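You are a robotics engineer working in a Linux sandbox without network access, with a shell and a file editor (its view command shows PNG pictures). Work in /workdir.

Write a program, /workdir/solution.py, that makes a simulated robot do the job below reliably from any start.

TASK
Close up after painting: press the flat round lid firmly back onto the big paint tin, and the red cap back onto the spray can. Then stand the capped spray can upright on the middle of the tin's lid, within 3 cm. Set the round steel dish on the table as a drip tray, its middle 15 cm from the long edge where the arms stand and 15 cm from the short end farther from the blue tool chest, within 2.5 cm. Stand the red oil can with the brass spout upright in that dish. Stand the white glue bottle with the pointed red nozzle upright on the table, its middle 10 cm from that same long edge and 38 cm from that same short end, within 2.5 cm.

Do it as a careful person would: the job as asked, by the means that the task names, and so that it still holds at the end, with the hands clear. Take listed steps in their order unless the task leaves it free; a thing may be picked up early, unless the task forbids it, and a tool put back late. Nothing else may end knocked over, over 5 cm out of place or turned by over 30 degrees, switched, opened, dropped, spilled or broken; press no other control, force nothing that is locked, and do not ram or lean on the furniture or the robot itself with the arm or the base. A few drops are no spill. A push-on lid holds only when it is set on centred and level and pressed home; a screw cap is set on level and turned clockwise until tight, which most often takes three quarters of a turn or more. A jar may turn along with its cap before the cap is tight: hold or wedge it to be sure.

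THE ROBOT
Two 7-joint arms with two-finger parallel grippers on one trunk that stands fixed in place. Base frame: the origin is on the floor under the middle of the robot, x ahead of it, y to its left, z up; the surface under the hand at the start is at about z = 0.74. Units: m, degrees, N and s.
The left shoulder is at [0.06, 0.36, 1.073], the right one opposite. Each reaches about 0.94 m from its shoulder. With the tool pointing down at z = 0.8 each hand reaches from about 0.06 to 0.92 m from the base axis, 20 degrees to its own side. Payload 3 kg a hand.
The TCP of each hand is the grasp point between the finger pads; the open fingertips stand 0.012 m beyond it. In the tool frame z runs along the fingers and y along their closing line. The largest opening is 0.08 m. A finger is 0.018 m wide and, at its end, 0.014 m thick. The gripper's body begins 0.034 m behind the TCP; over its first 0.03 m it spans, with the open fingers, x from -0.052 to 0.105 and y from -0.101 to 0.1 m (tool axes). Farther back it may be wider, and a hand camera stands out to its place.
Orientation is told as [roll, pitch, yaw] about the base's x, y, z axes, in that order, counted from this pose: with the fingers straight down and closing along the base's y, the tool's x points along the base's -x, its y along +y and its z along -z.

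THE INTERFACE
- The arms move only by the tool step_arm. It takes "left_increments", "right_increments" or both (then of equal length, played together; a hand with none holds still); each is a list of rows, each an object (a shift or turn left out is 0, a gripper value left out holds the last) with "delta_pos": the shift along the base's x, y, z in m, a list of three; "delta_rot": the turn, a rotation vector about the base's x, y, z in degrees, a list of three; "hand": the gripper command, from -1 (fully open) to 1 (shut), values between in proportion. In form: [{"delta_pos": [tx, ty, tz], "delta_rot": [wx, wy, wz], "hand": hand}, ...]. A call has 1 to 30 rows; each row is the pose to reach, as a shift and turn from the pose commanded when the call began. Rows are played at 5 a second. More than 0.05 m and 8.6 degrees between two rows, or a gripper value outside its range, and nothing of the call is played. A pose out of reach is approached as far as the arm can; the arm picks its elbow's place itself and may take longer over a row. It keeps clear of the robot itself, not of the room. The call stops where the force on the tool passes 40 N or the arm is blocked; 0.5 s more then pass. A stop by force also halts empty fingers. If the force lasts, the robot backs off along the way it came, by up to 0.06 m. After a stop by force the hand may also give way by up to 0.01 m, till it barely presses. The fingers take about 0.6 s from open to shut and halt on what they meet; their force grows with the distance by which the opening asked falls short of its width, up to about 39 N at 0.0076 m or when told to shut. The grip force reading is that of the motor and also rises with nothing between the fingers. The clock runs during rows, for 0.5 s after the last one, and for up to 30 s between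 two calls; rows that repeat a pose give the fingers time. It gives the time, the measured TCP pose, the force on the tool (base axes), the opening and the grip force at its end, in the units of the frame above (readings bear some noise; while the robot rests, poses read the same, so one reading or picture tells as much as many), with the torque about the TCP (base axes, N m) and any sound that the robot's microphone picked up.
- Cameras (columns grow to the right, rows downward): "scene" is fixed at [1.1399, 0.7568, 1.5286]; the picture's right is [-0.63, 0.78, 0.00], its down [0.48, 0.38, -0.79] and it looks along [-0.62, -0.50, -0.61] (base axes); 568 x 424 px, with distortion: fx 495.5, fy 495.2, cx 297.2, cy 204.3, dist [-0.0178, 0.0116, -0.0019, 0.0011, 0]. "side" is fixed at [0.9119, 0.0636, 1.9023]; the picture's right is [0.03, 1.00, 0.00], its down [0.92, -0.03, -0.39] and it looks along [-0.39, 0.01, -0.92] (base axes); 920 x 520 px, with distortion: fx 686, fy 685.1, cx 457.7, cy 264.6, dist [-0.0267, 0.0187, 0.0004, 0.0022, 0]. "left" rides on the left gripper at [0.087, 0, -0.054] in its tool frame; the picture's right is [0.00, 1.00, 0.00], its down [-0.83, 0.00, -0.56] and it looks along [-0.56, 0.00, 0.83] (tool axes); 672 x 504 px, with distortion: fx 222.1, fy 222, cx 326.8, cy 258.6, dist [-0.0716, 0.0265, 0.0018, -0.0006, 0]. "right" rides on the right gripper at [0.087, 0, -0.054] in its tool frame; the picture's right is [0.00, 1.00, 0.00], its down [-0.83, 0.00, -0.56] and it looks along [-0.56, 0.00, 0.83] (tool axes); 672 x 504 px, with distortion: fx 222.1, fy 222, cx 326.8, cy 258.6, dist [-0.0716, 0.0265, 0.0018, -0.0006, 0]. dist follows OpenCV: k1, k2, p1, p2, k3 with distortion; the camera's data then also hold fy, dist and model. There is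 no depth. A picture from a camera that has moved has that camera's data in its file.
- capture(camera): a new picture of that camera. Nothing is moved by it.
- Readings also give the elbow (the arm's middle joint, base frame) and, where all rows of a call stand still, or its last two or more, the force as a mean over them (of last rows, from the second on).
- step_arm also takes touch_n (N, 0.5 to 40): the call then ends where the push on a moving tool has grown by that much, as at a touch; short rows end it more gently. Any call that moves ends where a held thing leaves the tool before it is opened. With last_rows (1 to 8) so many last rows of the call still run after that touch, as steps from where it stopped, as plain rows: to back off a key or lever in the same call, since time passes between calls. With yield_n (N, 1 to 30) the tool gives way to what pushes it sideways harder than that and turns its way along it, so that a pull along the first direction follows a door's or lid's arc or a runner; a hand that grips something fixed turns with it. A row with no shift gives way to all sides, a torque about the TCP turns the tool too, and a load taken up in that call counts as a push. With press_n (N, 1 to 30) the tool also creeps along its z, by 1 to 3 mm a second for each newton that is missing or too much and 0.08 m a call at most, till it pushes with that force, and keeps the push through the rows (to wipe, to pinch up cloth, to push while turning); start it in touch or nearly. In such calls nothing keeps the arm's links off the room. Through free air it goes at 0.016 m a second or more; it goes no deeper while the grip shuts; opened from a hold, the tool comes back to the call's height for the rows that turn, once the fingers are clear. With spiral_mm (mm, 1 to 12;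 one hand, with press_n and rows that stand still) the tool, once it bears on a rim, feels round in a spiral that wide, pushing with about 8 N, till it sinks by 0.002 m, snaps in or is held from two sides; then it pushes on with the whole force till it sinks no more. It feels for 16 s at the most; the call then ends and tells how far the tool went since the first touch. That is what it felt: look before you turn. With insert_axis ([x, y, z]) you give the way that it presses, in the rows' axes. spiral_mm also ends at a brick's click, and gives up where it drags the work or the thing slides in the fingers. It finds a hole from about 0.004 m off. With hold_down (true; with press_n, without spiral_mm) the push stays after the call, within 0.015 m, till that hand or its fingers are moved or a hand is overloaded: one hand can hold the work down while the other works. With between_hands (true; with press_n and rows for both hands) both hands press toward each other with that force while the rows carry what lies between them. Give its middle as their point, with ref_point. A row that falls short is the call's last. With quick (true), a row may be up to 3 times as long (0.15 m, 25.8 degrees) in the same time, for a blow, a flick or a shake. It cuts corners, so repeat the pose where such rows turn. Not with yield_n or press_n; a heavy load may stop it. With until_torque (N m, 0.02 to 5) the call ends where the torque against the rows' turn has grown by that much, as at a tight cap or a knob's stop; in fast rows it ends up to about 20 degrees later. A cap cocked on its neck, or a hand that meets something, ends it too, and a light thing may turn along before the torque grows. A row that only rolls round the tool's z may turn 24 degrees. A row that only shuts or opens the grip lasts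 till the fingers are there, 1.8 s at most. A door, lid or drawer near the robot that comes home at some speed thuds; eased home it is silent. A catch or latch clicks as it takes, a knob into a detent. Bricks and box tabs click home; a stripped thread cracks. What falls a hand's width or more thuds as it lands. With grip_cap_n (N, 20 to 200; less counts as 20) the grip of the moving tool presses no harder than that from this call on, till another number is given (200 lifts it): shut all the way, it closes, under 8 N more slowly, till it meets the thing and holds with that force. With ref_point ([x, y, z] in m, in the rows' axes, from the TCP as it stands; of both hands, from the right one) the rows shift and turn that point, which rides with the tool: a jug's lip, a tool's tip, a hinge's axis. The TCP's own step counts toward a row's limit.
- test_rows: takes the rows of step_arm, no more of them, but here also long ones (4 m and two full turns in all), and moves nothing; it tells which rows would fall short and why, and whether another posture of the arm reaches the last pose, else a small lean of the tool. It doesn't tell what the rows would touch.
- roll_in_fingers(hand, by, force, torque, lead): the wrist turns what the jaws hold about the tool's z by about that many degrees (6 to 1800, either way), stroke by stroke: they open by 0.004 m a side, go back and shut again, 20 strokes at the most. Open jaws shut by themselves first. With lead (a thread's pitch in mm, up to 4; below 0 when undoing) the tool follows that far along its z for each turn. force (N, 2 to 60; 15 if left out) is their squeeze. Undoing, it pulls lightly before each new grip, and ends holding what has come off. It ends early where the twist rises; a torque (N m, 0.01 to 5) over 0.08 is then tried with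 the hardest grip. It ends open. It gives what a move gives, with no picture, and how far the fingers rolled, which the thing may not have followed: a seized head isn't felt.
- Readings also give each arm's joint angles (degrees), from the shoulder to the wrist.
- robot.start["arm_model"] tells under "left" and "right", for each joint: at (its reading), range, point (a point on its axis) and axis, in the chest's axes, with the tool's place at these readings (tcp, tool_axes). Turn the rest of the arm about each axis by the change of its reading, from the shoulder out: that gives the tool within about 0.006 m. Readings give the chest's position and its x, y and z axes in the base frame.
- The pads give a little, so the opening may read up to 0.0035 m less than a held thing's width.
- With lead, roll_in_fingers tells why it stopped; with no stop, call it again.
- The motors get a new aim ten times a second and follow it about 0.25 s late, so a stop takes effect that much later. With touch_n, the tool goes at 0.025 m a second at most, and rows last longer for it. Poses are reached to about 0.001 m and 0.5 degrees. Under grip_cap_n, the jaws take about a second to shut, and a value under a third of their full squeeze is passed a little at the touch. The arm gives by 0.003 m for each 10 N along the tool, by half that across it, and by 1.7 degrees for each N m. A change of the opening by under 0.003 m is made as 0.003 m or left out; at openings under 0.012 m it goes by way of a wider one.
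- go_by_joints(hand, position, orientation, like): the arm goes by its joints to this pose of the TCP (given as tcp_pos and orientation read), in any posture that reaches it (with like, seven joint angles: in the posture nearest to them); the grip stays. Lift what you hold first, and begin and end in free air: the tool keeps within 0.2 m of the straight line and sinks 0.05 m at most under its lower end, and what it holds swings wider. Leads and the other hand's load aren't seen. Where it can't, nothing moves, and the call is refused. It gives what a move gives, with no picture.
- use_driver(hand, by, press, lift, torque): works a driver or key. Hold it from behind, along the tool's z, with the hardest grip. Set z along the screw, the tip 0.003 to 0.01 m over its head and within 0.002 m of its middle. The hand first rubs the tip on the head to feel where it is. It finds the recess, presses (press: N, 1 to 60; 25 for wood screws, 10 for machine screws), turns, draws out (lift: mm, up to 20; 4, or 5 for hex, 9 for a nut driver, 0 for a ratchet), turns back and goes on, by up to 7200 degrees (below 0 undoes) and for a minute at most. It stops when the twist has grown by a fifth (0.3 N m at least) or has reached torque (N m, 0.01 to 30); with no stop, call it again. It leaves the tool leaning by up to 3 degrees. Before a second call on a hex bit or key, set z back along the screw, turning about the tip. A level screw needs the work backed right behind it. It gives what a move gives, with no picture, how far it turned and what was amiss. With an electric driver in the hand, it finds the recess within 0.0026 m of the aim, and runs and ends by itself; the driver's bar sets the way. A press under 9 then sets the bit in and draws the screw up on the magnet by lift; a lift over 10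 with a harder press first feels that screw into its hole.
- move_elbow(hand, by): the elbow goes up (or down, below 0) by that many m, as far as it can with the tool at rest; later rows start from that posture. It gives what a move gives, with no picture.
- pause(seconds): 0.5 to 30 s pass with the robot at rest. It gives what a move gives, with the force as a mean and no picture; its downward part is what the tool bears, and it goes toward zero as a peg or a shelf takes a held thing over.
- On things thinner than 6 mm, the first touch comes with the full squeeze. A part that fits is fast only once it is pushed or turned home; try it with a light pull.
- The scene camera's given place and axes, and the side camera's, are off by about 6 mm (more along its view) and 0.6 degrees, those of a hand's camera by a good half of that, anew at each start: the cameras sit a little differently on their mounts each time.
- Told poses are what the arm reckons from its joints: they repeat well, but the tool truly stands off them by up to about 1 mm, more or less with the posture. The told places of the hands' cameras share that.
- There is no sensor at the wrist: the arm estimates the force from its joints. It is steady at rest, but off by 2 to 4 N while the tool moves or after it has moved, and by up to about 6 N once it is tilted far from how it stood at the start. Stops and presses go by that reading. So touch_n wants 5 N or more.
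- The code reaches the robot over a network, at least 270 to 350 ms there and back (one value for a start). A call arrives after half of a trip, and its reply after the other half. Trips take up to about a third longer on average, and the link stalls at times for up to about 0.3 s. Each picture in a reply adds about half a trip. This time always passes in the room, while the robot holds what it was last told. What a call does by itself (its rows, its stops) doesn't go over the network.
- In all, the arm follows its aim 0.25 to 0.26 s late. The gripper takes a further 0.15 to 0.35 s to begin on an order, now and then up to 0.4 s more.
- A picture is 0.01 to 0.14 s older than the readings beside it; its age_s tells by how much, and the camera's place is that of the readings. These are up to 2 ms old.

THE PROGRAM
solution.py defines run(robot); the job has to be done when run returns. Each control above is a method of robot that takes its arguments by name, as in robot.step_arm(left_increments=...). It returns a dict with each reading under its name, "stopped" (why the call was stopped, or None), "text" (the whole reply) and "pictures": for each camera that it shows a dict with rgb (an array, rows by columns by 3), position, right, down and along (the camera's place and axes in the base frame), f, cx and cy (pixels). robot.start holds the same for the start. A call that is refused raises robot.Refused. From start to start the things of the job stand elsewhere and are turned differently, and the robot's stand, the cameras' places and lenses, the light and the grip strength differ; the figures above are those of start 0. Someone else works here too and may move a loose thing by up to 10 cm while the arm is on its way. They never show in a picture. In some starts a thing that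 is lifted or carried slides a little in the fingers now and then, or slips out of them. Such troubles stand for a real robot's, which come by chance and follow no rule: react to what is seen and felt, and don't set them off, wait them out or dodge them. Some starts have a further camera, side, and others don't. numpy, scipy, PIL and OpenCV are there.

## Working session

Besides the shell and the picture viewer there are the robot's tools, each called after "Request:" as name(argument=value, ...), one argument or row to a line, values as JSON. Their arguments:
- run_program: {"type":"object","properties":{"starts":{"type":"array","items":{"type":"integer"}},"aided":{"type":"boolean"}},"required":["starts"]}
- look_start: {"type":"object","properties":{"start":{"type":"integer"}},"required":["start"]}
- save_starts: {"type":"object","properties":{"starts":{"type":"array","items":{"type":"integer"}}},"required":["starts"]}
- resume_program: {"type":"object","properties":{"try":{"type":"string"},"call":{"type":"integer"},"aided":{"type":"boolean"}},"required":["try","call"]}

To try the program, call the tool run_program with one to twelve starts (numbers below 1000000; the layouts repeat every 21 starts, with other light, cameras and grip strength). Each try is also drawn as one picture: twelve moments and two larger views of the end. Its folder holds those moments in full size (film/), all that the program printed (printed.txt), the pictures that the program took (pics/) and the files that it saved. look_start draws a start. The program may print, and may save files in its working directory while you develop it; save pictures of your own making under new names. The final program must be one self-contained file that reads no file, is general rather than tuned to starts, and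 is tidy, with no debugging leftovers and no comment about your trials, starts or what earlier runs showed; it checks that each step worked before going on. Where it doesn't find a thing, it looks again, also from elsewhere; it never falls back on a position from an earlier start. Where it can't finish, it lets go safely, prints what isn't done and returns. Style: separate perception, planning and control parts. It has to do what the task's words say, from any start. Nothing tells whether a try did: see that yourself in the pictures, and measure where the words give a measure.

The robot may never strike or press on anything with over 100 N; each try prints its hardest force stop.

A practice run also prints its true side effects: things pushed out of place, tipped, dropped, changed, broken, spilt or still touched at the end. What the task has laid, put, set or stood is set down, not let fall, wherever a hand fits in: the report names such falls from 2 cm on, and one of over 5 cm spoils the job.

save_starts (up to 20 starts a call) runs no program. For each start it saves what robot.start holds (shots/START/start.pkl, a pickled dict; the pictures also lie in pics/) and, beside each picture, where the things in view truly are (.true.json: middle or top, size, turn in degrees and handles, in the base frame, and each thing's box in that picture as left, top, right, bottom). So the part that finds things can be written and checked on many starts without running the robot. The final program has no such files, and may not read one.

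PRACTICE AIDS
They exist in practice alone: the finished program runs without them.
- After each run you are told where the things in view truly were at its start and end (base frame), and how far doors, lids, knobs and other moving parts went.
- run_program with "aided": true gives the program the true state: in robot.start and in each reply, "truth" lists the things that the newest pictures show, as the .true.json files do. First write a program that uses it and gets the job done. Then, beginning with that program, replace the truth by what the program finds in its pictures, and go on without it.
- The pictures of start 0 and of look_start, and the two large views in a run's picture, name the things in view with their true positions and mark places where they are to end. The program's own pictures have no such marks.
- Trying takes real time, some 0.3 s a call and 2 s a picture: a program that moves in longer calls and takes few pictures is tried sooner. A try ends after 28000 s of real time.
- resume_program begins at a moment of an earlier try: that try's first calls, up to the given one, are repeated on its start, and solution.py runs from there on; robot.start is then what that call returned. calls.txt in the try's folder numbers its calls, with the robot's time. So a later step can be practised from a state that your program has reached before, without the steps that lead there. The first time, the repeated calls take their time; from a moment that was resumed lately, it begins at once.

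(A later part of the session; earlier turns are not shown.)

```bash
            reply = getattr(self.robot, control)(**arguments)
        except self.robot.Refused as refusal:
            raise Trouble(f"{control} was refused: {refusal}") from refusal
        if "left_tcp_pos" in reply:
            self.readings = reply
        self.snaps += sum(line.startswith("heard") and "snap" in line for line in reply["text"].splitlines())
        return reply

    def picture(self, camera):
        return self.call("capture", camera=camera)["pictures"][camera]


def eased_shares(length, pace):
    """Shares of a path for successive rows: none longer than pace, and shorter ones at both ends."""
    for count in itertools.count(1):
        rank = np.arange(1, count + 1)
        steps = np.minimum(pace, 0.011 * np.minimum(rank, rank[::-1]) - 0.004)
        if steps.sum() >= length:
            return np.cumsum(steps) / steps.sum()


class Arm:
    """Moves one hand, and keeps track of its commanded pose and of what it holds."""

    def __init__(self, link, hand):
        self.link, self.hand = link, hand
        self.load = []
        self.aim = np.zeros(6)
        self.aim = self.pose

    def reading(self, name):
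        return np.array(self.link.readings[f"{self.hand}_{name}"])

    @property
    def gap(self):
        return float(self.reading("finger_gap"))

    @property
    def pose(self):
        """The measured pose, with its yaw counted on from the commanded one."""
        turn = Rotation.from_euler("xyz", self.reading("orientation"), degrees=True)
        _, _, z, w = turn.as_quat()
        yaw = self.aim[5] + (2 * np.degrees(np.arctan2(z, w)) - self.aim[5] + 180) % 360 - 180
        lean = (Rotation.from_euler("z", -yaw, degrees=True) * turn).as_rotvec(degrees=True)
        return np.r_[self.reading("tcp_pos"), lean[:2], yaw]

    def rows(self, poses, gap=None):
        turns = Rotation.from_matrix(tool_axes(poses) @ tool_axes(self.aim).T).as_rotvec(degrees=True)
        grip = {} if gap is None else {"hand": float(np.clip(1 - 2 * gap / FULL_GAP, -1, 1))}
        return [{"delta_pos": (pose - self.aim)[:3].tolist(), "delta_rot": turn.tolist(), **grip}
                for pose, turn in zip(poses, turns)]

    def settle(self, poses, reply, yielded=False):
        """Note where a call has left the commanded pose."""
        self.aim = poses[len(poses) // 2]
        miss = np.abs(self.pose - poses[-1])
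        astray = reply["stopped"] or yielded or miss[:3].max() > 0.004 or miss[3:].max() > 2
        self.aim = self.pose if astray else poses[-1]

    def play(self, poses, gap=None, **options):
        """One call. Returns why it was stopped, or None."""
        reply = self.link.call("step_arm", **{f"{self.hand}_increments": self.rows(poses, gap)}, **options)
        self.settle(poses, reply, "press_n" in options)
        if self.load and "held thing left" in (reply["stopped"] or ""):
            raise Slipped(f"the {self.load[0].name} left the {self.hand} hand")
        return reply["stopped"]

    def follow(self, waypoints, pace, gap=None, **options):
        """Go along the waypoints in as few calls as will do. Returns why it was stopped, or None."""
        path = np.vstack([self.aim, waypoints])
        length = path_length(path)[-1]
        sweep = np.abs(np.diff(path[:, 3:], axis=0)).sum()
        calls = next(count for count in itertools.count(1)
                     if len(eased_shares(length / count, pace)) <= MAX_ROWS and min(sweep, length / count / 0.0058) < 170)
        for call in range(calls):
            stopped = self.play(spread(path, (call + eased_shares(length / calls, pace)) / calls), gap, **options)
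            if stopped:
                return stopped
        return None

    def move(self, waypoints, pace=None, gap=None):
        """Go through free air; being stopped or falling short is trouble."""
        goal = np.atleast_2d(waypoints)[-1]
        stopped = self.follow(waypoints, pace or (STEADY if self.load else BRISK), gap)
        if stopped:
            raise Trouble(stopped)
        if path_length(np.array([self.aim, goal]))[-1] > 0.003:
            stopped = self.follow(goal, GENTLE)
            if stopped or path_length(np.array([self.aim, goal]))[-1] > 0.015:
                raise Trouble(stopped or f"the {self.hand} hand fell short of {np.round(goal, 2)}")

    def shift(self, by, pace=None, gap=None):
        self.move(shifted(self.aim, by), pace, gap)

    def feel(self, goal, pace=CREEP, force=TOUCH_N):
        """Go toward goal until something is touched. Returns whether something was."""
        return bool(self.follow(goal, pace, touch_n=force))

    def set_gap(self, gap):
        self.play(np.array([self.aim]), gap)

    def release(self, gap):
        self.load = []
        self.set_gap(gap)

    def bear_down(self, force, seconds=0.8, slide=np.zeros(3), pace=CREEP):
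        """Push straight down with this force, and then slide on while still pushing."""
        shares = np.zeros(round(seconds * 5))
        if slide.any():
            shares = np.r_[shares, eased_shares(np.linalg.norm(slide), pace), 1.0]
        start = self.aim
        for first in range(0, len(shares), MAX_ROWS):
            poses = np.array([shifted(start, share * slide) for share in shares[first:first + MAX_ROWS]])
            if self.play(at_height(poses, self.aim[2]), press_n=force, insert_axis=[0, 0, -1]):
                break


def move_together(link, goals):
    """Move several empty hands at once, each straight to its pose."""
    paths = {arm: np.array([arm.aim, goal]) for arm, goal in goals.items()}
    shares = eased_shares(max(path_length(path)[-1] for path in paths.values()), BRISK)
    for part in np.array_split(shares, -(-len(shares) // 20)):
        poses = {arm: spread(path, part) for arm, path in paths.items()}
        reply = link.call("step_arm", **{f"{arm.hand}_increments": arm.rows(poses[arm]) for arm in poses})
        for arm in poses:
            arm.settle(poses[arm], reply)
        if reply["stopped"]:
            raise Trouble(reply["stopped"])


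EOF
cat > aided_job.py <<'EOF'
import pickle, time, traceback
NAMES={'paint tin':'tin','spray can':'can','steel parts dish':'dish','oil can':'oil','glue bottle':'glue'}
LOG=[]; TRUE={}
def true_things(reply):
    out={}
    for t in reply.get('truth') or []:
        n=NAMES.get(t['name'])
        if t['name']=='lid': n='lid' if t['size'][0]>0.09 else 'cap'
        if t['name']=='table front strip': n='strip'
        if n: out[n]=t
    return out
class Spy:
    def __init__(s,robot):
        s.r=robot; s.start=robot.start; s.Refused=robot.Refused; TRUE.update(true_things(robot.start)); s.tag=''; s.n=0
    def __getattr__(s,name):
        def f(**kw):
            rep=getattr(s.r,name)(**kw); s.n+=1
            new=true_things(rep); TRUE.update(new)
            LOG.append(dict(n=s.n,name=name,tag=s.tag,kw=kw,rep={k:v for k,v in rep.items() if k not in('pictures','truth')},truth=dict(TRUE),fresh=list(new),pics={k:{a:b for a,b in v.items() if a!='rgb'} for k,v in rep.get('pictures',{}).items()}))
            return rep
        return f
class World:
    def __init__(s): s.things={}; s.table=None
    def clutter_distance(s,p): return 0.29-s.table.measure(p)[0]
    def sync(s):
        for n,t in TRUE.items():
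            if n=='strip': s.table=Table(np.array(t['top'])-[0.13,0.57,0],heading(0.),heading(90.)); continue
            c=np.array(t['centre']); ax=turned(UP*(t['yaw']+180))
            if n=='oil': c=c-0.029*ax[:,0]
            s.things[n]=Thing(n,c-UP*t['size'][2]/2,ax)
PARK={'left':np.array([0.36,0.62,1.12,0,0,0.]),'right':np.array([0.36,-0.56,1.12,0,0,0.])}
SURVEY=[((0.46,0.25,1.09,0,20,0),(0.42,-0.30,1.06,0,20,0)),
        ((0.68,0.24,1.09,0,-5,40),(0.62,-0.34,1.06,0,0,55)),
        ((0.66,0.46,1.09,0,10,-25),(0.64,-0.08,1.08,0,5,0)),
        ((0.52,0.48,1.06,0,0,-75),(0.48,-0.02,1.08,0,10,-55))]
class Job:
    def __init__(s,robot):
        s.spy=Spy(robot); s.link=Link(s.spy); s.arms={h:Arm(s.link,h) for h in HANDS}; s.world=World(); s.plan=Planner(robot.start,s.world); s.things=s.world.things
    def say(s,*a): print(f"[{s.spy.n} {s.link.readings['clock']}]",*a)
    def look(s,tag,*cams):
        s.spy.tag=tag
        for c in cams: s.link.picture(c)
        s.world.sync()
    def travel(s,arm,goal,gap=None,ignore=()):
        for other in s.arms.values():
            if other is not arm and level_distance(other.aim,PARK[other.hand])>0.02:
                other.move(s.plan.route(other.hand,other.aim,PARK[other.hand],other.gap))
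        t=time.time(); r=s.plan.route(arm.hand,arm.aim,goal,max(arm.gap,gap or 0),arm.load,ignore)
        if time.time()-t>1: s.say('route took',time.time()-t)
        arm.move(r,gap=gap)
    def survey(s):
        for l,r in SURVEY:
            move_together(s.link,{s.arms['left']:np.array(l,float),s.arms['right']:np.array(r,float)})
            s.look('survey','left','right')
        move_together(s.link,{s.arms[h]:PARK[h] for h in HANDS}); s.look('survey','scene','side')
    def finger_pose(s,hand,p,gap,ignore,yaws=YAWS):
        poses=[np.r_[p,0,-lean,yaw] for yaw in yaws for lean in (0,10,20,30)]
        return s.plan.best_pose(hand,poses,gap,np.array([-q[4]/15 for q in poses]),ignore)
    def close_tin(s):
        arm=s.arms['left']; h='left'; T=s.things
        if T['lid'].foot[2]<0.8:
            for k in range(8):
                lid=T['lid']; path=s.plan.lid_ledge(h,lid) if k==0 or level_distance(lid.foot,path[-1])>0.04 else path[-1:]
                d=path[0]-lid.foot; d[2]=0
                s.say('lid',lid.foot,path)
                if len(path)==1 and abs(d[0])<0.005 and abs(d[1])<0.03: break
                n=np.linalg.norm(d); lead=min(0.03,0.1*n)*unit(d)
                pose=s.finger_pose(h,at_height(lid.foot+lead+0.01*s.world.table.inward,TABLE_Z+0.024),0.04,('lid','table'))
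                if k==0:
                    s.travel(arm,shifted(pose,0.09*UP),0.04); s.look('lid hover',h)
                    if level_distance(T['lid'].foot,lid.foot)>0.01: s.say('lid moved'); continue
                s.travel(arm,pose,0.04,('lid',))
                arm.feel(shifted(pose,-0.016*UP),0.003)
                arm.bear_down(10,0.6,d+[0,0.15*d[1],0],GENTLE)
                arm.shift(0.09*UP); s.look('lid dragged',h)
            pinch=s.plan.best_pose(h,s.plan.lid_pinches(h,T['lid'].foot),0.03,np.array([0,0,0.2]),('lid','table'),(0,0.1,0.2)); u=tool_axes(pinch)[:,2]
            lid=T['lid']
            s.travel(arm,shifted(pinch,-0.035*u),0.03); s.look('lid prepinch',h,'scene')
            if level_distance(T['lid'].foot,lid.foot)>0.01: raise Trouble('lid moved')
            if arm.feel(pinch,0.005): s.say('touched on pinch',arm.aim-pinch)
            arm.set_gap(0); s.say('pinched',arm.gap,arm.reading('joint angles'))
            if arm.gap<0.001: raise Trouble('no lid')
            arm.load=[lid.relative_to(arm.pose)]
            for k in range(3):
                tin=T['tin']; lay=s.plan.lid_laying(h,arm.load[0])
                s.travel(arm,shifted(lay,0.03*UP)); s.look('lid over tin',h,'scene','side')
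                if level_distance(T['tin'].foot,tin.foot)<0.003: break
                s.say('tin moved')
            s.say('over',lay,T['lid'].foot-arm.load[0].carried_to(arm.pose).foot,arm.reading('joint angles'))
            arm.move(shifted(lay,0.008*UP),GENTLE); arm.feel(shifted(lay,0.0005*UP))
            arm.release(0.025); arm.shift(-0.035*tool_axes(lay)[:,2],GENTLE); s.look('lid laid',h)
        for k in range(6):
            top=T['tin'].point(0,TIN_HEIGHT+0.026)
            pose=s.finger_pose(h,top,0,('lid','tin'))
            s.travel(arm,shifted(pose,0.07*UP),0); s.look('lid on tin',h)
            d=T['tin'].foot-T['lid'].foot; d[2]=0; n=np.linalg.norm(d); s.say('lid off',d,TRUE['lid']['tilt'],pose)
            if n>0.08: raise Trouble('lid is off')
            if n>0.002:
                p=np.r_[at_height(T['lid'].foot-0.04*unit(d),top[2]),pose[3:]]
                arm.move([shifted(p,0.02*UP),p]); arm.feel(shifted(p,-0.02*UP)); z=arm.pose[2]
                arm.bear_down(8,0.6,d*1.1); s.say('slid',z,arm.pose[2],arm.reading('ft_force'))
                arm.shift(0.015*UP)
            else:
                p=np.r_[at_height(T['tin'].foot,top[2]),pose[3:]]
                arm.move(p); arm.feel(shifted(p,-0.02*UP)); z=arm.pose[2]; n0=s.link.snaps
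                arm.bear_down(30,2.0); s.say('pressed',z,arm.pose[2],arm.reading('ft_force'),s.link.snaps-n0)
                if s.link.snaps==n0:
                    arm.move(p); arm.feel(shifted(p,-0.04*UP),0.001,36); s.say('pressed more',arm.pose[2],arm.reading('ft_force'),s.link.snaps-n0)
                arm.shift(0.08*UP); s.look('lid pressed',h)
                if s.link.snaps>n0: return
        raise Trouble('lid not on')
    def pick(s,names,goal,support=(),hands=HANDS,shun=None):
        T=s.things; name=names[0]
        for k in range(4):
            if TRUE[name]['tilt']>20: raise Trouble(name+' lies')
            thing=T[name]; t=time.time()
            tr=s.plan.transfer([T[n] for n in names],standing_grips(thing,len(names)>1),goal(),support,hands,shun); arm=s.arms[tr.hand]
            s.say('plan',name,tr.hand,tr.grip.pose,tr.place,round(time.time()-t,1))
            s.travel(arm,shifted(tr.grip.pose,0.08*UP),tr.grip.opening); s.look(name+' hover',tr.hand)
            if level_distance(T[name].foot,thing.foot)>0.004: s.say(name,'moved',T[name].foot-thing.foot); continue
            arm.move(shifted(tr.grip.pose,0.04*UP))
            if arm.feel(tr.grip.pose,0.005): s.say('touched',arm.aim-tr.grip.pose)
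            arm.set_gap(0); s.say('grip',arm.gap,arm.reading('gripper_force')); s.look(name+' gripped',tr.hand)
            if abs(arm.gap-tr.grip.width)>0.005 or arm.gap<0.001: raise Trouble('bad grip')
            arm.load=[T[n].relative_to(arm.pose) for n in names]
            return arm,tr
        raise Trouble('keeps moving')
    def bring(s,arm,tr,goal,hover):
        name=arm.load[0].name
        for k in range(3):
            g=goal(); place=np.r_[g-tool_axes(tr.place)@arm.load[0].foot,tr.place[3:]]
            s.travel(arm,shifted(place,hover*UP)); s.look(name+' over goal',arm.hand,'scene')
            s.say('in hand',name,s.things[name].relative_to(arm.pose).foot-arm.load[0].foot,TRUE[name]['tilt'],arm.gap)
            arm.load=[s.things[t.name].relative_to(arm.pose) for t in arm.load]
            if level_distance(g,goal())<0.01: break
            s.say('goal moved',goal()-g)
        place=np.r_[goal()-tool_axes(tr.place)@arm.load[0].foot,tr.place[3:]]
        arm.move(shifted(place,(hover-0.012)*UP),GENTLE)
        if not arm.feel(shifted(place,-0.02*UP),0.003): s.say('no touch')
        s.say('down',arm.pose-place)
    def leave(s,arm,tr):
        name=arm.load[0].name
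        arm.release(tr.grip.opening); arm.shift(0.08*UP,STEADY); s.look(name+' left',arm.hand)
    def put(s,names,goal,support=(),hover=0.03,shun=None):
        arm,tr=s.pick(names,goal,support,shun=shun); s.bring(arm,tr,goal,hover); s.leave(arm,tr)
        s.say('RESULT',names[0],s.things[names[0]].foot-goal(),TRUE[names[0]]['tilt'])
    def cap_can(s):
        goal=lambda:s.things['can'].point(0,CAN_SHOULDER)
        arm,tr=s.pick(['cap'],goal,('can',)); s.bring(arm,tr,goal,0.055); n0=s.link.snaps
        arm.bear_down(22,1.6); s.say('pressed',arm.reading('ft_force'),s.link.snaps-n0); s.leave(arm,tr)
        if s.link.snaps==n0: raise Trouble('no snap')
    def stand_can(s): s.put(['can','cap'],lambda:s.things['tin'].point(0,TIN_HEIGHT+0.004),('tin','lid'))
    def set_dish(s): s.put(['dish'],lambda:s.world.table.place(0.15,0.15))
    def stand_oil(s): s.put(['oil'],lambda:s.things['dish'].point(0,DISH_FLOOR),('dish',),0.055,s.world.table.place(0.10,0.38))
    def stand_glue(s): s.put(['glue'],lambda:s.world.table.place(0.10,0.38))
    def do(s):
        s.survey()
        for step in (s.close_tin,s.cap_can,s.stand_can,s.set_dish,s.stand_oil,s.stand_glue):
            for k in range(3):
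                try: step(); break
                except Trouble as e:
                    s.say('TROUBLE',step.__name__,e)
                    for arm in s.arms.values():
                        if arm.load or level_distance(arm.aim,PARK[arm.hand])>0.02:
                            s.look('trouble',arm.hand,'scene','side'); s.say(arm.aim,arm.gap,{n:(t['centre'],t['tilt']) for n,t in TRUE.items() if n!='strip'})
                            arm.release(FULL_GAP)
                            try: s.travel(arm,PARK[arm.hand])
                            except Trouble as e: s.say(e)
                    s.look('trouble','scene','side')
        for arm in s.arms.values(): s.travel(arm,PARK[arm.hand])
        s.look('end','scene','side')
def run(robot):
    np.set_printoptions(precision=4,suppress=True,linewidth=200)
    try: Job(robot).do()
    except Exception: print(traceback.format_exc())
    finally: pickle.dump(dict(log=LOG,start={k:v for k,v in robot.start.items() if k!='pictures'}),open('log.pkl','wb'))
EOF
cat a_shapes.py c_plan.py d_control.py aided_job.py > ../../solution.py
cd .. && cat > fake.py <<'EOF'
# kinematic stand-in for the robot, to catch planning errors before spending simulator time
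import sys,copy,importlib.util,numpy as np
from truth import *
from scipy.spatial.transform import Rotation as Rot
def load():
    sp=importlib.util.spec_from_file_location('sol','/workdir/solution.py'); m=importlib.util.module_from_spec(sp); sys.modules['sol']=m; sp.loader.exec_module(m); return m
m=load(); np.set_printoptions(precision=3,suppress=True,linewidth=200)
import time
for s in map(int,sys.argv[1:]):
    t0=time.time()
    T=load_truth(s); st=load_start(s)
    if 'cap' not in T: T['cap']=dict(T['lid'],centre=list(np.array(T['lid']['centre'])+[0.01,-0.16,0.024]),size=[0.066,0.066,0.051])
    m.TRUE.clear(); m.TRUE.update(m.true_things({'truth':list(T.values())}))
    w=m.World(); w.sync(); P=m.Planner(st,w); W=w.things
    print('== start',s)
    try:
        path=P.lid_ledge('left',W['lid']); print(' ledge',W['lid'].foot,path); W['lid']=m.Thing('lid',path[-1])
        pinch=P.best_pose('left',P.lid_pinches('left',path[-1]),0.03,np.array([0,0,0.2]),('lid','table'),(0,0.1,0.2))
        r=P.route('left',np.r_[path[-1]+[0,0,0.1],0,0,20],m.shifted(pinch,-0.035*m.tool_axes(pinch)[:,2]),0.03)
        ld=W['lid'].relative_to(pinch); lay=P.lid_laying('left',ld); r2=P.route('left',pinch,m.shifted(lay,0.03*m.UP),0.003,[ld])
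        print(' pinch',pinch,len(r),r[0][2],'lay',lay,len(r2),r2[0][2],np.degrees(P.arms['left'].solve(np.array([pinch,lay]))[0]).round().tolist())
    except m.Trouble as e: print(' !!',e)
    W['lid']=m.Thing('lid',W['tin'].point(0,0.157))
    for names,goal,sup,hov,shun in [(['cap'],lambda:W['can'].point(0,0.147),('can',),0.055,None),(['can','cap'],lambda:W['tin'].point(0,0.161),('tin','lid'),0.03,None),(['dish'],lambda:w.table.place(.15,.15),(),0.03,None),(['oil'],lambda:W['dish'].point(0,0.014),('dish',),0.055,w.table.place(.1,.38)),(['glue'],lambda:w.table.place(.1,.38),(),0.03,None)]:
        try:
            tr=P.transfer([W[n] for n in names],m.standing_grips(W[names[0]],True),goal(),sup,m.HANDS,shun)
            ld=[W[n].relative_to(tr.grip.pose) for n in names]
            room,cl=P.survey(tr.hand,tr.grip.pose[None],tr.grip.opening,ignore=names+['table'])
            P.route(tr.hand,m.PARK[tr.hand],m.shifted(tr.grip.pose,0.08*m.UP),0.08)
            r=P.route(tr.hand,tr.grip.pose,m.shifted(tr.place,hov*m.UP),tr.grip.width,ld)
            print(' ',names[0],tr.hand,tr.grip.pose,tr.place[5],'room',room,cl.min().round(3),'route',len(r),(r[0][2]-tr.grip.pose[2]).round(3))
            for l in ld: W[l.name]=l.carried_to(tr.place)
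        except m.Trouble as e: print(' !!',names,e)
    print(' time',round(time.time()-t0,1))
EOF
python3 fake.py $(seq 0 20) > /tmp/fake.txt; grep -c . /tmp/fake.txt; grep -B8 '!!' /tmp/fake.txt | grep -E '==|!!'; head -27 /tmp/fake.txt; grep -E 'glue' /tmp/fake.txt;  grep time /tmp/fake.txt | tr '\n' ' '
```

```text
Still running in the background as job /tmp/bash_jobs.1000/6f9a77c7c01c (pid 1828).
```

```bash
kill -- -$(cat /tmp/bash_jobs.1000/6f9a77c7c01c/pid) 2>/dev/null; cat /tmp/fake.txt | head -80; cd /workdir/dev; ls -la . src; cat src/a_shapes.py
```

```text
== start 0
 ledge [0.49 0.34 0.74] [[0.409 0.62  0.74 ]]
 pinch [  0.354   0.657   0.742 -90.      0.     56.   ] 3 0.84 lay [  0.633   0.474   0.898 -90.      0.     30.   ] 3 0.92825 [[-139.0, 84.0, 50.0, 128.0, 12.0, 51.0, -48.0], [-90.0, 69.0, 64.0, 118.0, 42.0, 48.0, -45.0]]
  cap right [ 0.5    0.18   0.768  0.     0.    45.   ] 45.0 room [44.766] 0.091 route 3 0.216
  can left [  0.437  -0.067   0.913   0.      0.    -30.   ] -15.0 room [47.281] 0.094 route 3 0.191
  dish right [ 0.587 -0.369  0.772 19.     0.     0.   ] 0.0 room [41.905] 0.04 route 3 0.03
  oil right [ 0.579 -0.029  0.899  0.     0.    57.   ] 27.0 room [57.274] 0.119 route 3 0.069
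  glue right [  0.699   0.244   0.88    0.    -38.     45.   ] 75.0 room [20.941] 0.037 route 3 0.031
 time 25.3
== start 1
 ledge [0.54 0.34 0.74] [[0.459 0.68  0.74 ]]
 pinch [  0.404   0.717   0.742 -90.      0.     56.   ] 3 0.84 lay [  0.816   0.448   0.898 -90.      0.     30.   ] 3 0.92825 [[-128.0, 86.0, 52.0, 115.0, 18.0, 54.0, -46.0], [-59.0, 79.0, 61.0, 80.0, 40.0, 52.0, -34.0]]
  cap left [  0.55    0.18    0.768   0.      0.    -45.   ] -45.0 room [39.002] 0.042 route 3 0.216
  can left [  0.489   0.023   0.919   0.    -24.    -30.   ] 0.0 room [27.077] 0.113 route 3 0.191
  dish right [  0.623  -0.131   0.772 -19.      0.     15.   ] 15.0 room [54.434] 0.054 route 3 0.03
 !! ['oil'] the right hand has no clear route to [0.7  0.04 0.98]
  glue left [  0.853   0.179   0.88    0.    -38.     15.   ] -15.0 room [42.662] 0.039 route 4 0.061
 time 28.2
== start 2
 ledge [0.54 0.39 0.74] [[0.459 0.67  0.74 ]]
 pinch [  0.404   0.707   0.742 -90.      0.     56.   ] 3 0.84 lay [  0.73    0.487   0.898 -90.      0.     30.   ] 3 0.92825 [[-129.0, 86.0, 52.0, 117.0, 17.0, 53.0, -46.0], [-75.0, 74.0, 62.0, 98.0, 40.0, 52.0, -38.0]]
  cap left [  0.55    0.23    0.768   0.      0.    -45.   ] -45.0 room [36.055] 0.049 route 3 0.216
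  can left [  0.591   0.098   0.913   0.      0.    -45.   ] 0.0 room [52.212] 0.035 route 3 0.191
  dish right [ 0.61  -0.332  0.772 19.     0.     0.   ] 0.0 room [45.756] 0.062 route 3 0.03
  oil right [ 0.503 -0.006  0.899  0.     0.     4.   ] 4.0 room [46.47] 0.145 route 3 0.069
  glue left [  0.788   0.267   0.88    0.    -38.     60.   ] -75.0 room [17.256] 0.038 route 3 0.046
 time 28.7
== start 3
 ledge [0.54 0.39 0.74] [[0.459 0.67  0.74 ]]
 pinch [  0.404   0.707   0.742 -90.      0.     56.   ] 3 0.84 lay [  0.71    0.495   0.898 -90.      0.     30.   ] 3 0.92825 [[-129.0, 86.0, 52.0, 117.0, 17.0, 53.0, -46.0], [-78.0, 73.0, 62.0, 101.0, 40.0, 52.0, -39.0]]
 !! ['cap'] the right hand has no clear route to [0.55 0.23 0.85]
  can left [  0.597  -0.052   0.913   0.      0.    -30.   ] -15.0 room [56.725] 0.04 route 3 0.221
  dish right [  0.617  -0.208   0.772 -19.      0.     15.   ] 15.0 room [52.135] 0.061 route 3 0.03
  oil right [ 0.67   0.07   0.899  0.    -0.     0.   ] 15.0 room [34.22] 0.073 route 3 0.069
  glue left [  0.758   0.193   0.88    0.    -38.    -30.   ] -75.0 room [25.252] 0.042 route 3 0.031
 time 28.0
== start 4
 ledge [0.54 0.39 0.74] [[0.459 0.67  0.74 ]]
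 pinch [  0.404   0.707   0.742 -90.      0.     56.   ] 3 0.84 lay [  0.77    0.429   0.898 -90.      0.     20.   ] 3 0.92825 [[-129.0, 86.0, 52.0, 117.0, 17.0, 53.0, -46.0], [-60.0, 73.0, 55.0, 84.0, 42.0, 63.0, -35.0]]
  cap left [  0.55    0.23    0.768   0.      0.    -75.   ] -45.0 room [36.11] 0.036 route 3 0.216
  can left [  0.489   0.106   0.916   0.    -12.    -15.   ] -15.0 room [24.904] 0.063 route 3 0.191
  dish right [ 0.534 -0.175  0.772 19.     0.    15.   ] 15.0 room [36.848] 0.128 route 3 0.03
  oil right [ 0.67   0.07   0.899  0.    -0.     0.   ] 15.0 room [34.124] 0.077 route 3 0.069
  glue right [  0.769   0.167   0.88    0.    -38.     45.   ] 75.0 room [18.113] 0.066 route 3 0.031
 time 25.1
== start 5
 ledge [0.49 0.34 0.74] [[0.409 0.62  0.74 ]]
 pinch [  0.354   0.657   0.742 -90.      0.     56.   ] 3 0.84 lay [  0.776   0.42    0.898 -90.      0.     20.   ] 3 0.92825 [[-139.0, 84.0, 50.0, 128.0, 12.0, 51.0, -48.0], [-59.0, 74.0, 56.0, 84.0, 42.0, 62.0, -35.0]]
  cap right [ 0.5    0.18   0.768  0.     0.    45.   ] 45.0 room [44.767] 0.077 route 3 0.216
  can left [  0.43   -0.092   0.916   0.    -12.    -45.   ] -15.0 room [41.31] 0.096 route 3 0.221
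  dish right [  0.57   -0.278   0.772 -19.      0.     30.   ] 30.0 room [35.493] 0.059 route 3 0.03
  oil right [ 0.595 -0.046  0.899  0.     0.    88.   ] 28.0 room [58.472] 0.041 route 3 0.069
  glue right [  0.689   0.009   0.88    0.    -38.     45.   ] 75.0 room [25.827] 0.08 route 3 0.031
 time 26.5
== start 6
 ledge [0.49 0.34 0.74] [[0.409 0.62  0.74 ]]
 pinch [  0.354   0.657   0.742 -90.      0.     56.   ] 3 0.84 lay [  0.69    0.476   0.898 -90.      0.     30.   ] 3 0.92825 [[-139.0, 84.0, 50.0, 128.0, 12.0, 51.0, -48.0], [-81.0, 73.0, 64.0, 108.0, 40.0, 49.0, -41.0]]
  cap left [  0.5     0.18    0.768   0.      0.    -75.   ] -75.0 room [29.978] 0.029 route 3 0.216
  can left [  0.459   0.072   0.913   0.      0.    -30.   ] -15.0 room [31.361] 0.069 route 3 0.191
  dish right [ 0.568 -0.39   0.772 19.     0.     0.   ] 0.0 room [38.755] 0.055 route 3 0.03
  oil right [  0.473  -0.054   0.899   0.      0.    -15.   ] -15.000000000000002 room [35.47] 0.144 route 3 0.069
  glue left [  0.893   0.276   0.88    0.    -38.      0.   ] -75.0 room [38.156] 0.022 route 3 0.061
 time 39.8
== start 7
 ledge [0.59 0.34 0.74] [[0.509 0.71  0.74 ]]
 pinch [  0.454   0.747   0.742 -90.      0.     56.   ] 3 0.84 lay [  0.853   0.379   0.898 -90.      0.     30.   ] 3 0.92825 [[-120.0, 89.0, 54.0, 106.0, 20.0, 55.0, -44.0], [-51.0, 83.0, 64.0, 75.0, 39.0, 46.0, -33.0]]
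 !! ['cap'] the right hand has no clear route to [0.6  0.18 0.85]
  can left [  0.63   -0.138   0.923   0.    -36.    -30.   ] -15.0 room [34.821] 0.054 route 3 0.221
  dish right [  0.554  -0.264   0.772 -19.      0.     15.   ] 15.0 room [36.283] 0.167 route 3 0.03
 !! ['oil'] the right hand has no clear route to [0.72 0.02 0.98]
  glue left [  0.772   0.15    0.88    0.    -38.    -30.   ] 0.0 room [26.947] 0.036 route 4 0.031
 time 39.0
== start 8
 ledge [0.54 0.39 0.74] [[0.459 0.67  0.74 ]]
 pinch [  0.404   0.707   0.742 -90.      0.     56.   ] 3 0.84 lay [  0.78    0.46    0.898 -90.      0.     20.   ] 3 0.92825 [[-129.0, 86.0, 52.0, 117.0, 17.0, 53.0, -46.0], [-58.0, 74.0, 52.0, 77.0, 42.0, 68.0, -34.0]]
  cap left [  0.55    0.23    0.771   0.    -12.    -45.   ] -30.0 room [30.294] 0.032 route 3 0.216
  can left [  0.564   0.124   0.916   0.    -12.    -15.   ] 0.0 room [35.857] 0.039 route 3 0.191
  dish right [  0.65   -0.271   0.772 -19.      0.     75.   ] 60.0 room [30.68] 0.037 route 3 0.03
  oil right [ 0.525  0.002  0.899  0.     0.    16.   ] 15.999999999999996 room [51.481] 0.144 route 3 0.069
  glue right [  0.763   0.17    0.88    0.    -38.     45.   ] 75.0 room [19.861] 0.069 route 3 0.031
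.:
total 72
drwxr-xr-x 4 agent agent 4096 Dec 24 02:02 .
drwxr-xr-x 7 agent agent 4096 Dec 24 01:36 ..
-rw-r--r-- 1 agent agent 1657 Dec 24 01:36 e1.py
-rw-r--r-- 1 agent agent 1464 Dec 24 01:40 e2.py
-rw-r--r-- 1 agent agent  700 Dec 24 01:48 e3.py
-rw-r--r-- 1 agent agent 1713 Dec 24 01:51 e4.py
-rw-r--r-- 1 agent agent 1633 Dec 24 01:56 e5.py
-rw-r--r-- 1 agent agent 2687 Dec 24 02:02 fake.py
-rw-r--r-- 1 agent agent 1926 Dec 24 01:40 kin0.py
-rwxr-xr-x 1 agent agent  198 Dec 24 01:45 last.sh
-rw-r--r-- 1 agent agent 2740 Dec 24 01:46 lib0.py
-rw-r--r-- 1 agent agent  758 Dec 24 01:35 mont.py
drwxr-xr-x 2 agent agent 4096 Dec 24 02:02 src
-rw-r--r-- 1 agent agent 1494 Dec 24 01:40 t1.py
-rw-r--r-- 1 agent agent 1806 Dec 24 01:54 t2.py
-rw-r--r-- 1 agent agent  381 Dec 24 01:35 truth.py
drwxr-xr-x 2 agent agent 4096 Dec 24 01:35 v
-rw-r--r-- 1 agent agent  318 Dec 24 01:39 vw.py

src:
total 56
drwxr-xr-x 2 agent agent  4096 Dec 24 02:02 .
drwxr-xr-x 4 agent agent  4096 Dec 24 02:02 ..
-rw-r--r-- 1 agent agent  5068 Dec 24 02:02 a_shapes.py
-rw-r--r-- 1 agent agent 10947 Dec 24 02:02 aided_job.py
-rw-r--r-- 1 agent agent 17802 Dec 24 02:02 c_plan.py
-rw-r--r-- 1 agent agent  6662 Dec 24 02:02 d_control.py
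"""Close up after painting.

The file has five parts: the shapes of the things, perception, planning, control, and the job
that ties them together. Lengths are in metres and angles in degrees, in the robot's base frame.

A tool pose is six numbers: x, y, z, a lean (rotation vector about x and y) away from pointing
straight down, and a yaw that follows the lean. A thing that is carried with a constant lean
therefore stays upright.
"""
import itertools
from dataclasses import dataclass, field, replace

import cv2
import numpy as np
from scipy import ndimage
from scipy.optimize import least_squares
from scipy.spatial.transform import Rotation

# ======================================================================================
# Shapes
# ======================================================================================

TABLE_Z = 0.74
UP = np.array([0.0, 0.0, 1.0])
TOOL_DOWN = np.diag([-1.0, 1.0, -1.0])
HANDS = ("left", "right")
FINGERTIP = 0.012
FULL_GAP = 0.08

TIN_RADIUS, TIN_HEIGHT = 0.074, 0.157
LID_RADIUS, LID_HEIGHT = 0.0735, 0.0035
CAP_RADIUS, CAP_HEIGHT = 0.033, 0.051
CAN_RADIUS, CAN_SHOULDER = 0.033, 0.147
DISH_RADIUS, DISH_HEIGHT, DISH_FLOOR = 0.075, 0.042, 0.014

# Each thing as a stack of drums on its axis: (radius, from height, to height).
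DRUMS = {
    "tin": [(TIN_RADIUS, 0.0, TIN_HEIGHT)],
    "lid": [(LID_RADIUS, 0.0, LID_HEIGHT)],
    "cap": [(CAP_RADIUS, 0.0, CAP_HEIGHT)],
    "can": [(CAN_RADIUS, 0.0, 0.155), (0.017, 0.155, 0.179)],
    "dish": [(DISH_RADIUS, 0.0, DISH_HEIGHT)],
    "oil": [(0.039, 0.0, 0.075), (0.03, 0.075, 0.09), (0.02, 0.09, 0.113)],
    "glue": [(0.033, 0.0, 0.11), (0.024, 0.11, 0.125), (0.0145, 0.125, 0.15), (0.006, 0.15, 0.175)],
}
# The oil can's thin parts, as (distance toward the spout's tip, height).
SPOUT = np.array([(0, 0.127), (0.006, 0.143), (0.019, 0.159), (0.04, 0.173), (0.075, 0.182), (0.12, 0.18)])
HANDLE = np.array([(-0.019, 0.104), (-0.055, 0.1), (-0.063, 0.088), (-0.063, 0.028), (-0.039, 0.016)])
LEVER = np.array([(0, 0.122), (-0.03, 0.128), (-0.062, 0.115)])


class Trouble(Exception):
    """A step did not go as planned; the message says what was seen or felt."""


def unit(vector):
    return vector / np.maximum(np.linalg.norm(vector, axis=-1, keepdims=True), 1e-12)


def heading(degrees):
    """The level unit vector at this angle from the base's x."""
    angle = np.radians(degrees)
    return np.stack([np.cos(angle), np.sin(angle), np.zeros_like(angle)], axis=-1)


def bearing(vector):
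    return np.degrees(np.arctan2(vector[..., 1], vector[..., 0]))


def level_distance(a, b):
    return np.linalg.norm(a[..., :2] - b[..., :2], axis=-1)


def turned(rotation_vector):
    return Rotation.from_rotvec(rotation_vector, degrees=True).as_matrix()


def tool_axes(pose):
    """The tool's axes, as columns, for one pose or for rows of poses."""
    angles = np.asarray(pose, float)[..., 3:]
    return turned(angles * UP) @ turned(angles * (1 - UP)) @ TOOL_DOWN


def shifted(pose, shift):
    return pose + np.r_[shift, 0.0, 0.0, 0.0]


def at_height(place, z):
    place = np.array(place, float)
    place[..., 2] = z
    return place


@dataclass(frozen=True, eq=False)
class Thing:
    """Where a thing is: the middle of its foot, and its axes (x toward a spout, z along its axis)."""
    name: str
    foot: np.ndarray
    axes: np.ndarray = field(default_factory=lambda: np.eye(3))

    @property
    def axis(self):
        return self.axes[:, 2]

    @property
    def tilt(self):
        return float(np.degrees(np.arccos(np.clip(self.axes[2, 2], -1, 1))))

    def point(self, ahead, height):
        return self.foot + np.multiply.outer(ahead, self.axes[:, 0]) + np.multiply.outer(height, self.axis)

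    def rods(self):
        """The thing as cylinders: (one end, the other end, radius)."""
        rods = [(self.point(0, low), self.point(0, high), radius) for radius, low, high in DRUMS[self.name]]
        if self.name == "oil":
            for line, radius in ((SPOUT, 0.005), (HANDLE, 0.007), (LEVER, 0.007)):
                ends = self.point(*line.T)
                rods += [(a, b, radius) for a, b in zip(ends, ends[1:])]
        return rods

    def relative_to(self, pose):
        """The thing in the frame of a tool at this pose."""
        axes = tool_axes(pose)
        return Thing(self.name, (self.foot - pose[:3]) @ axes, axes.T @ self.axes)

    def carried_to(self, pose):
        """The inverse of relative_to."""
        axes = tool_axes(pose)
        return Thing(self.name, pose[:3] + axes @ self.foot, axes @ self.axes)


@dataclass(frozen=True, eq=False)
class Table:
    """The corner that the task measures from, and the ways in from the long edge and the short end."""
    corner: np.ndarray
    inward: np.ndarray
    along: np.ndarray

    def place(self, from_edge, from_end):
        return self.corner + np.multiply.outer(from_edge, self.inward) + np.multiply.outer(from_end, self.along)

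    def measure(self, points):
        return (points - self.corner) @ self.inward, (points - self.corner) @ self.along
```

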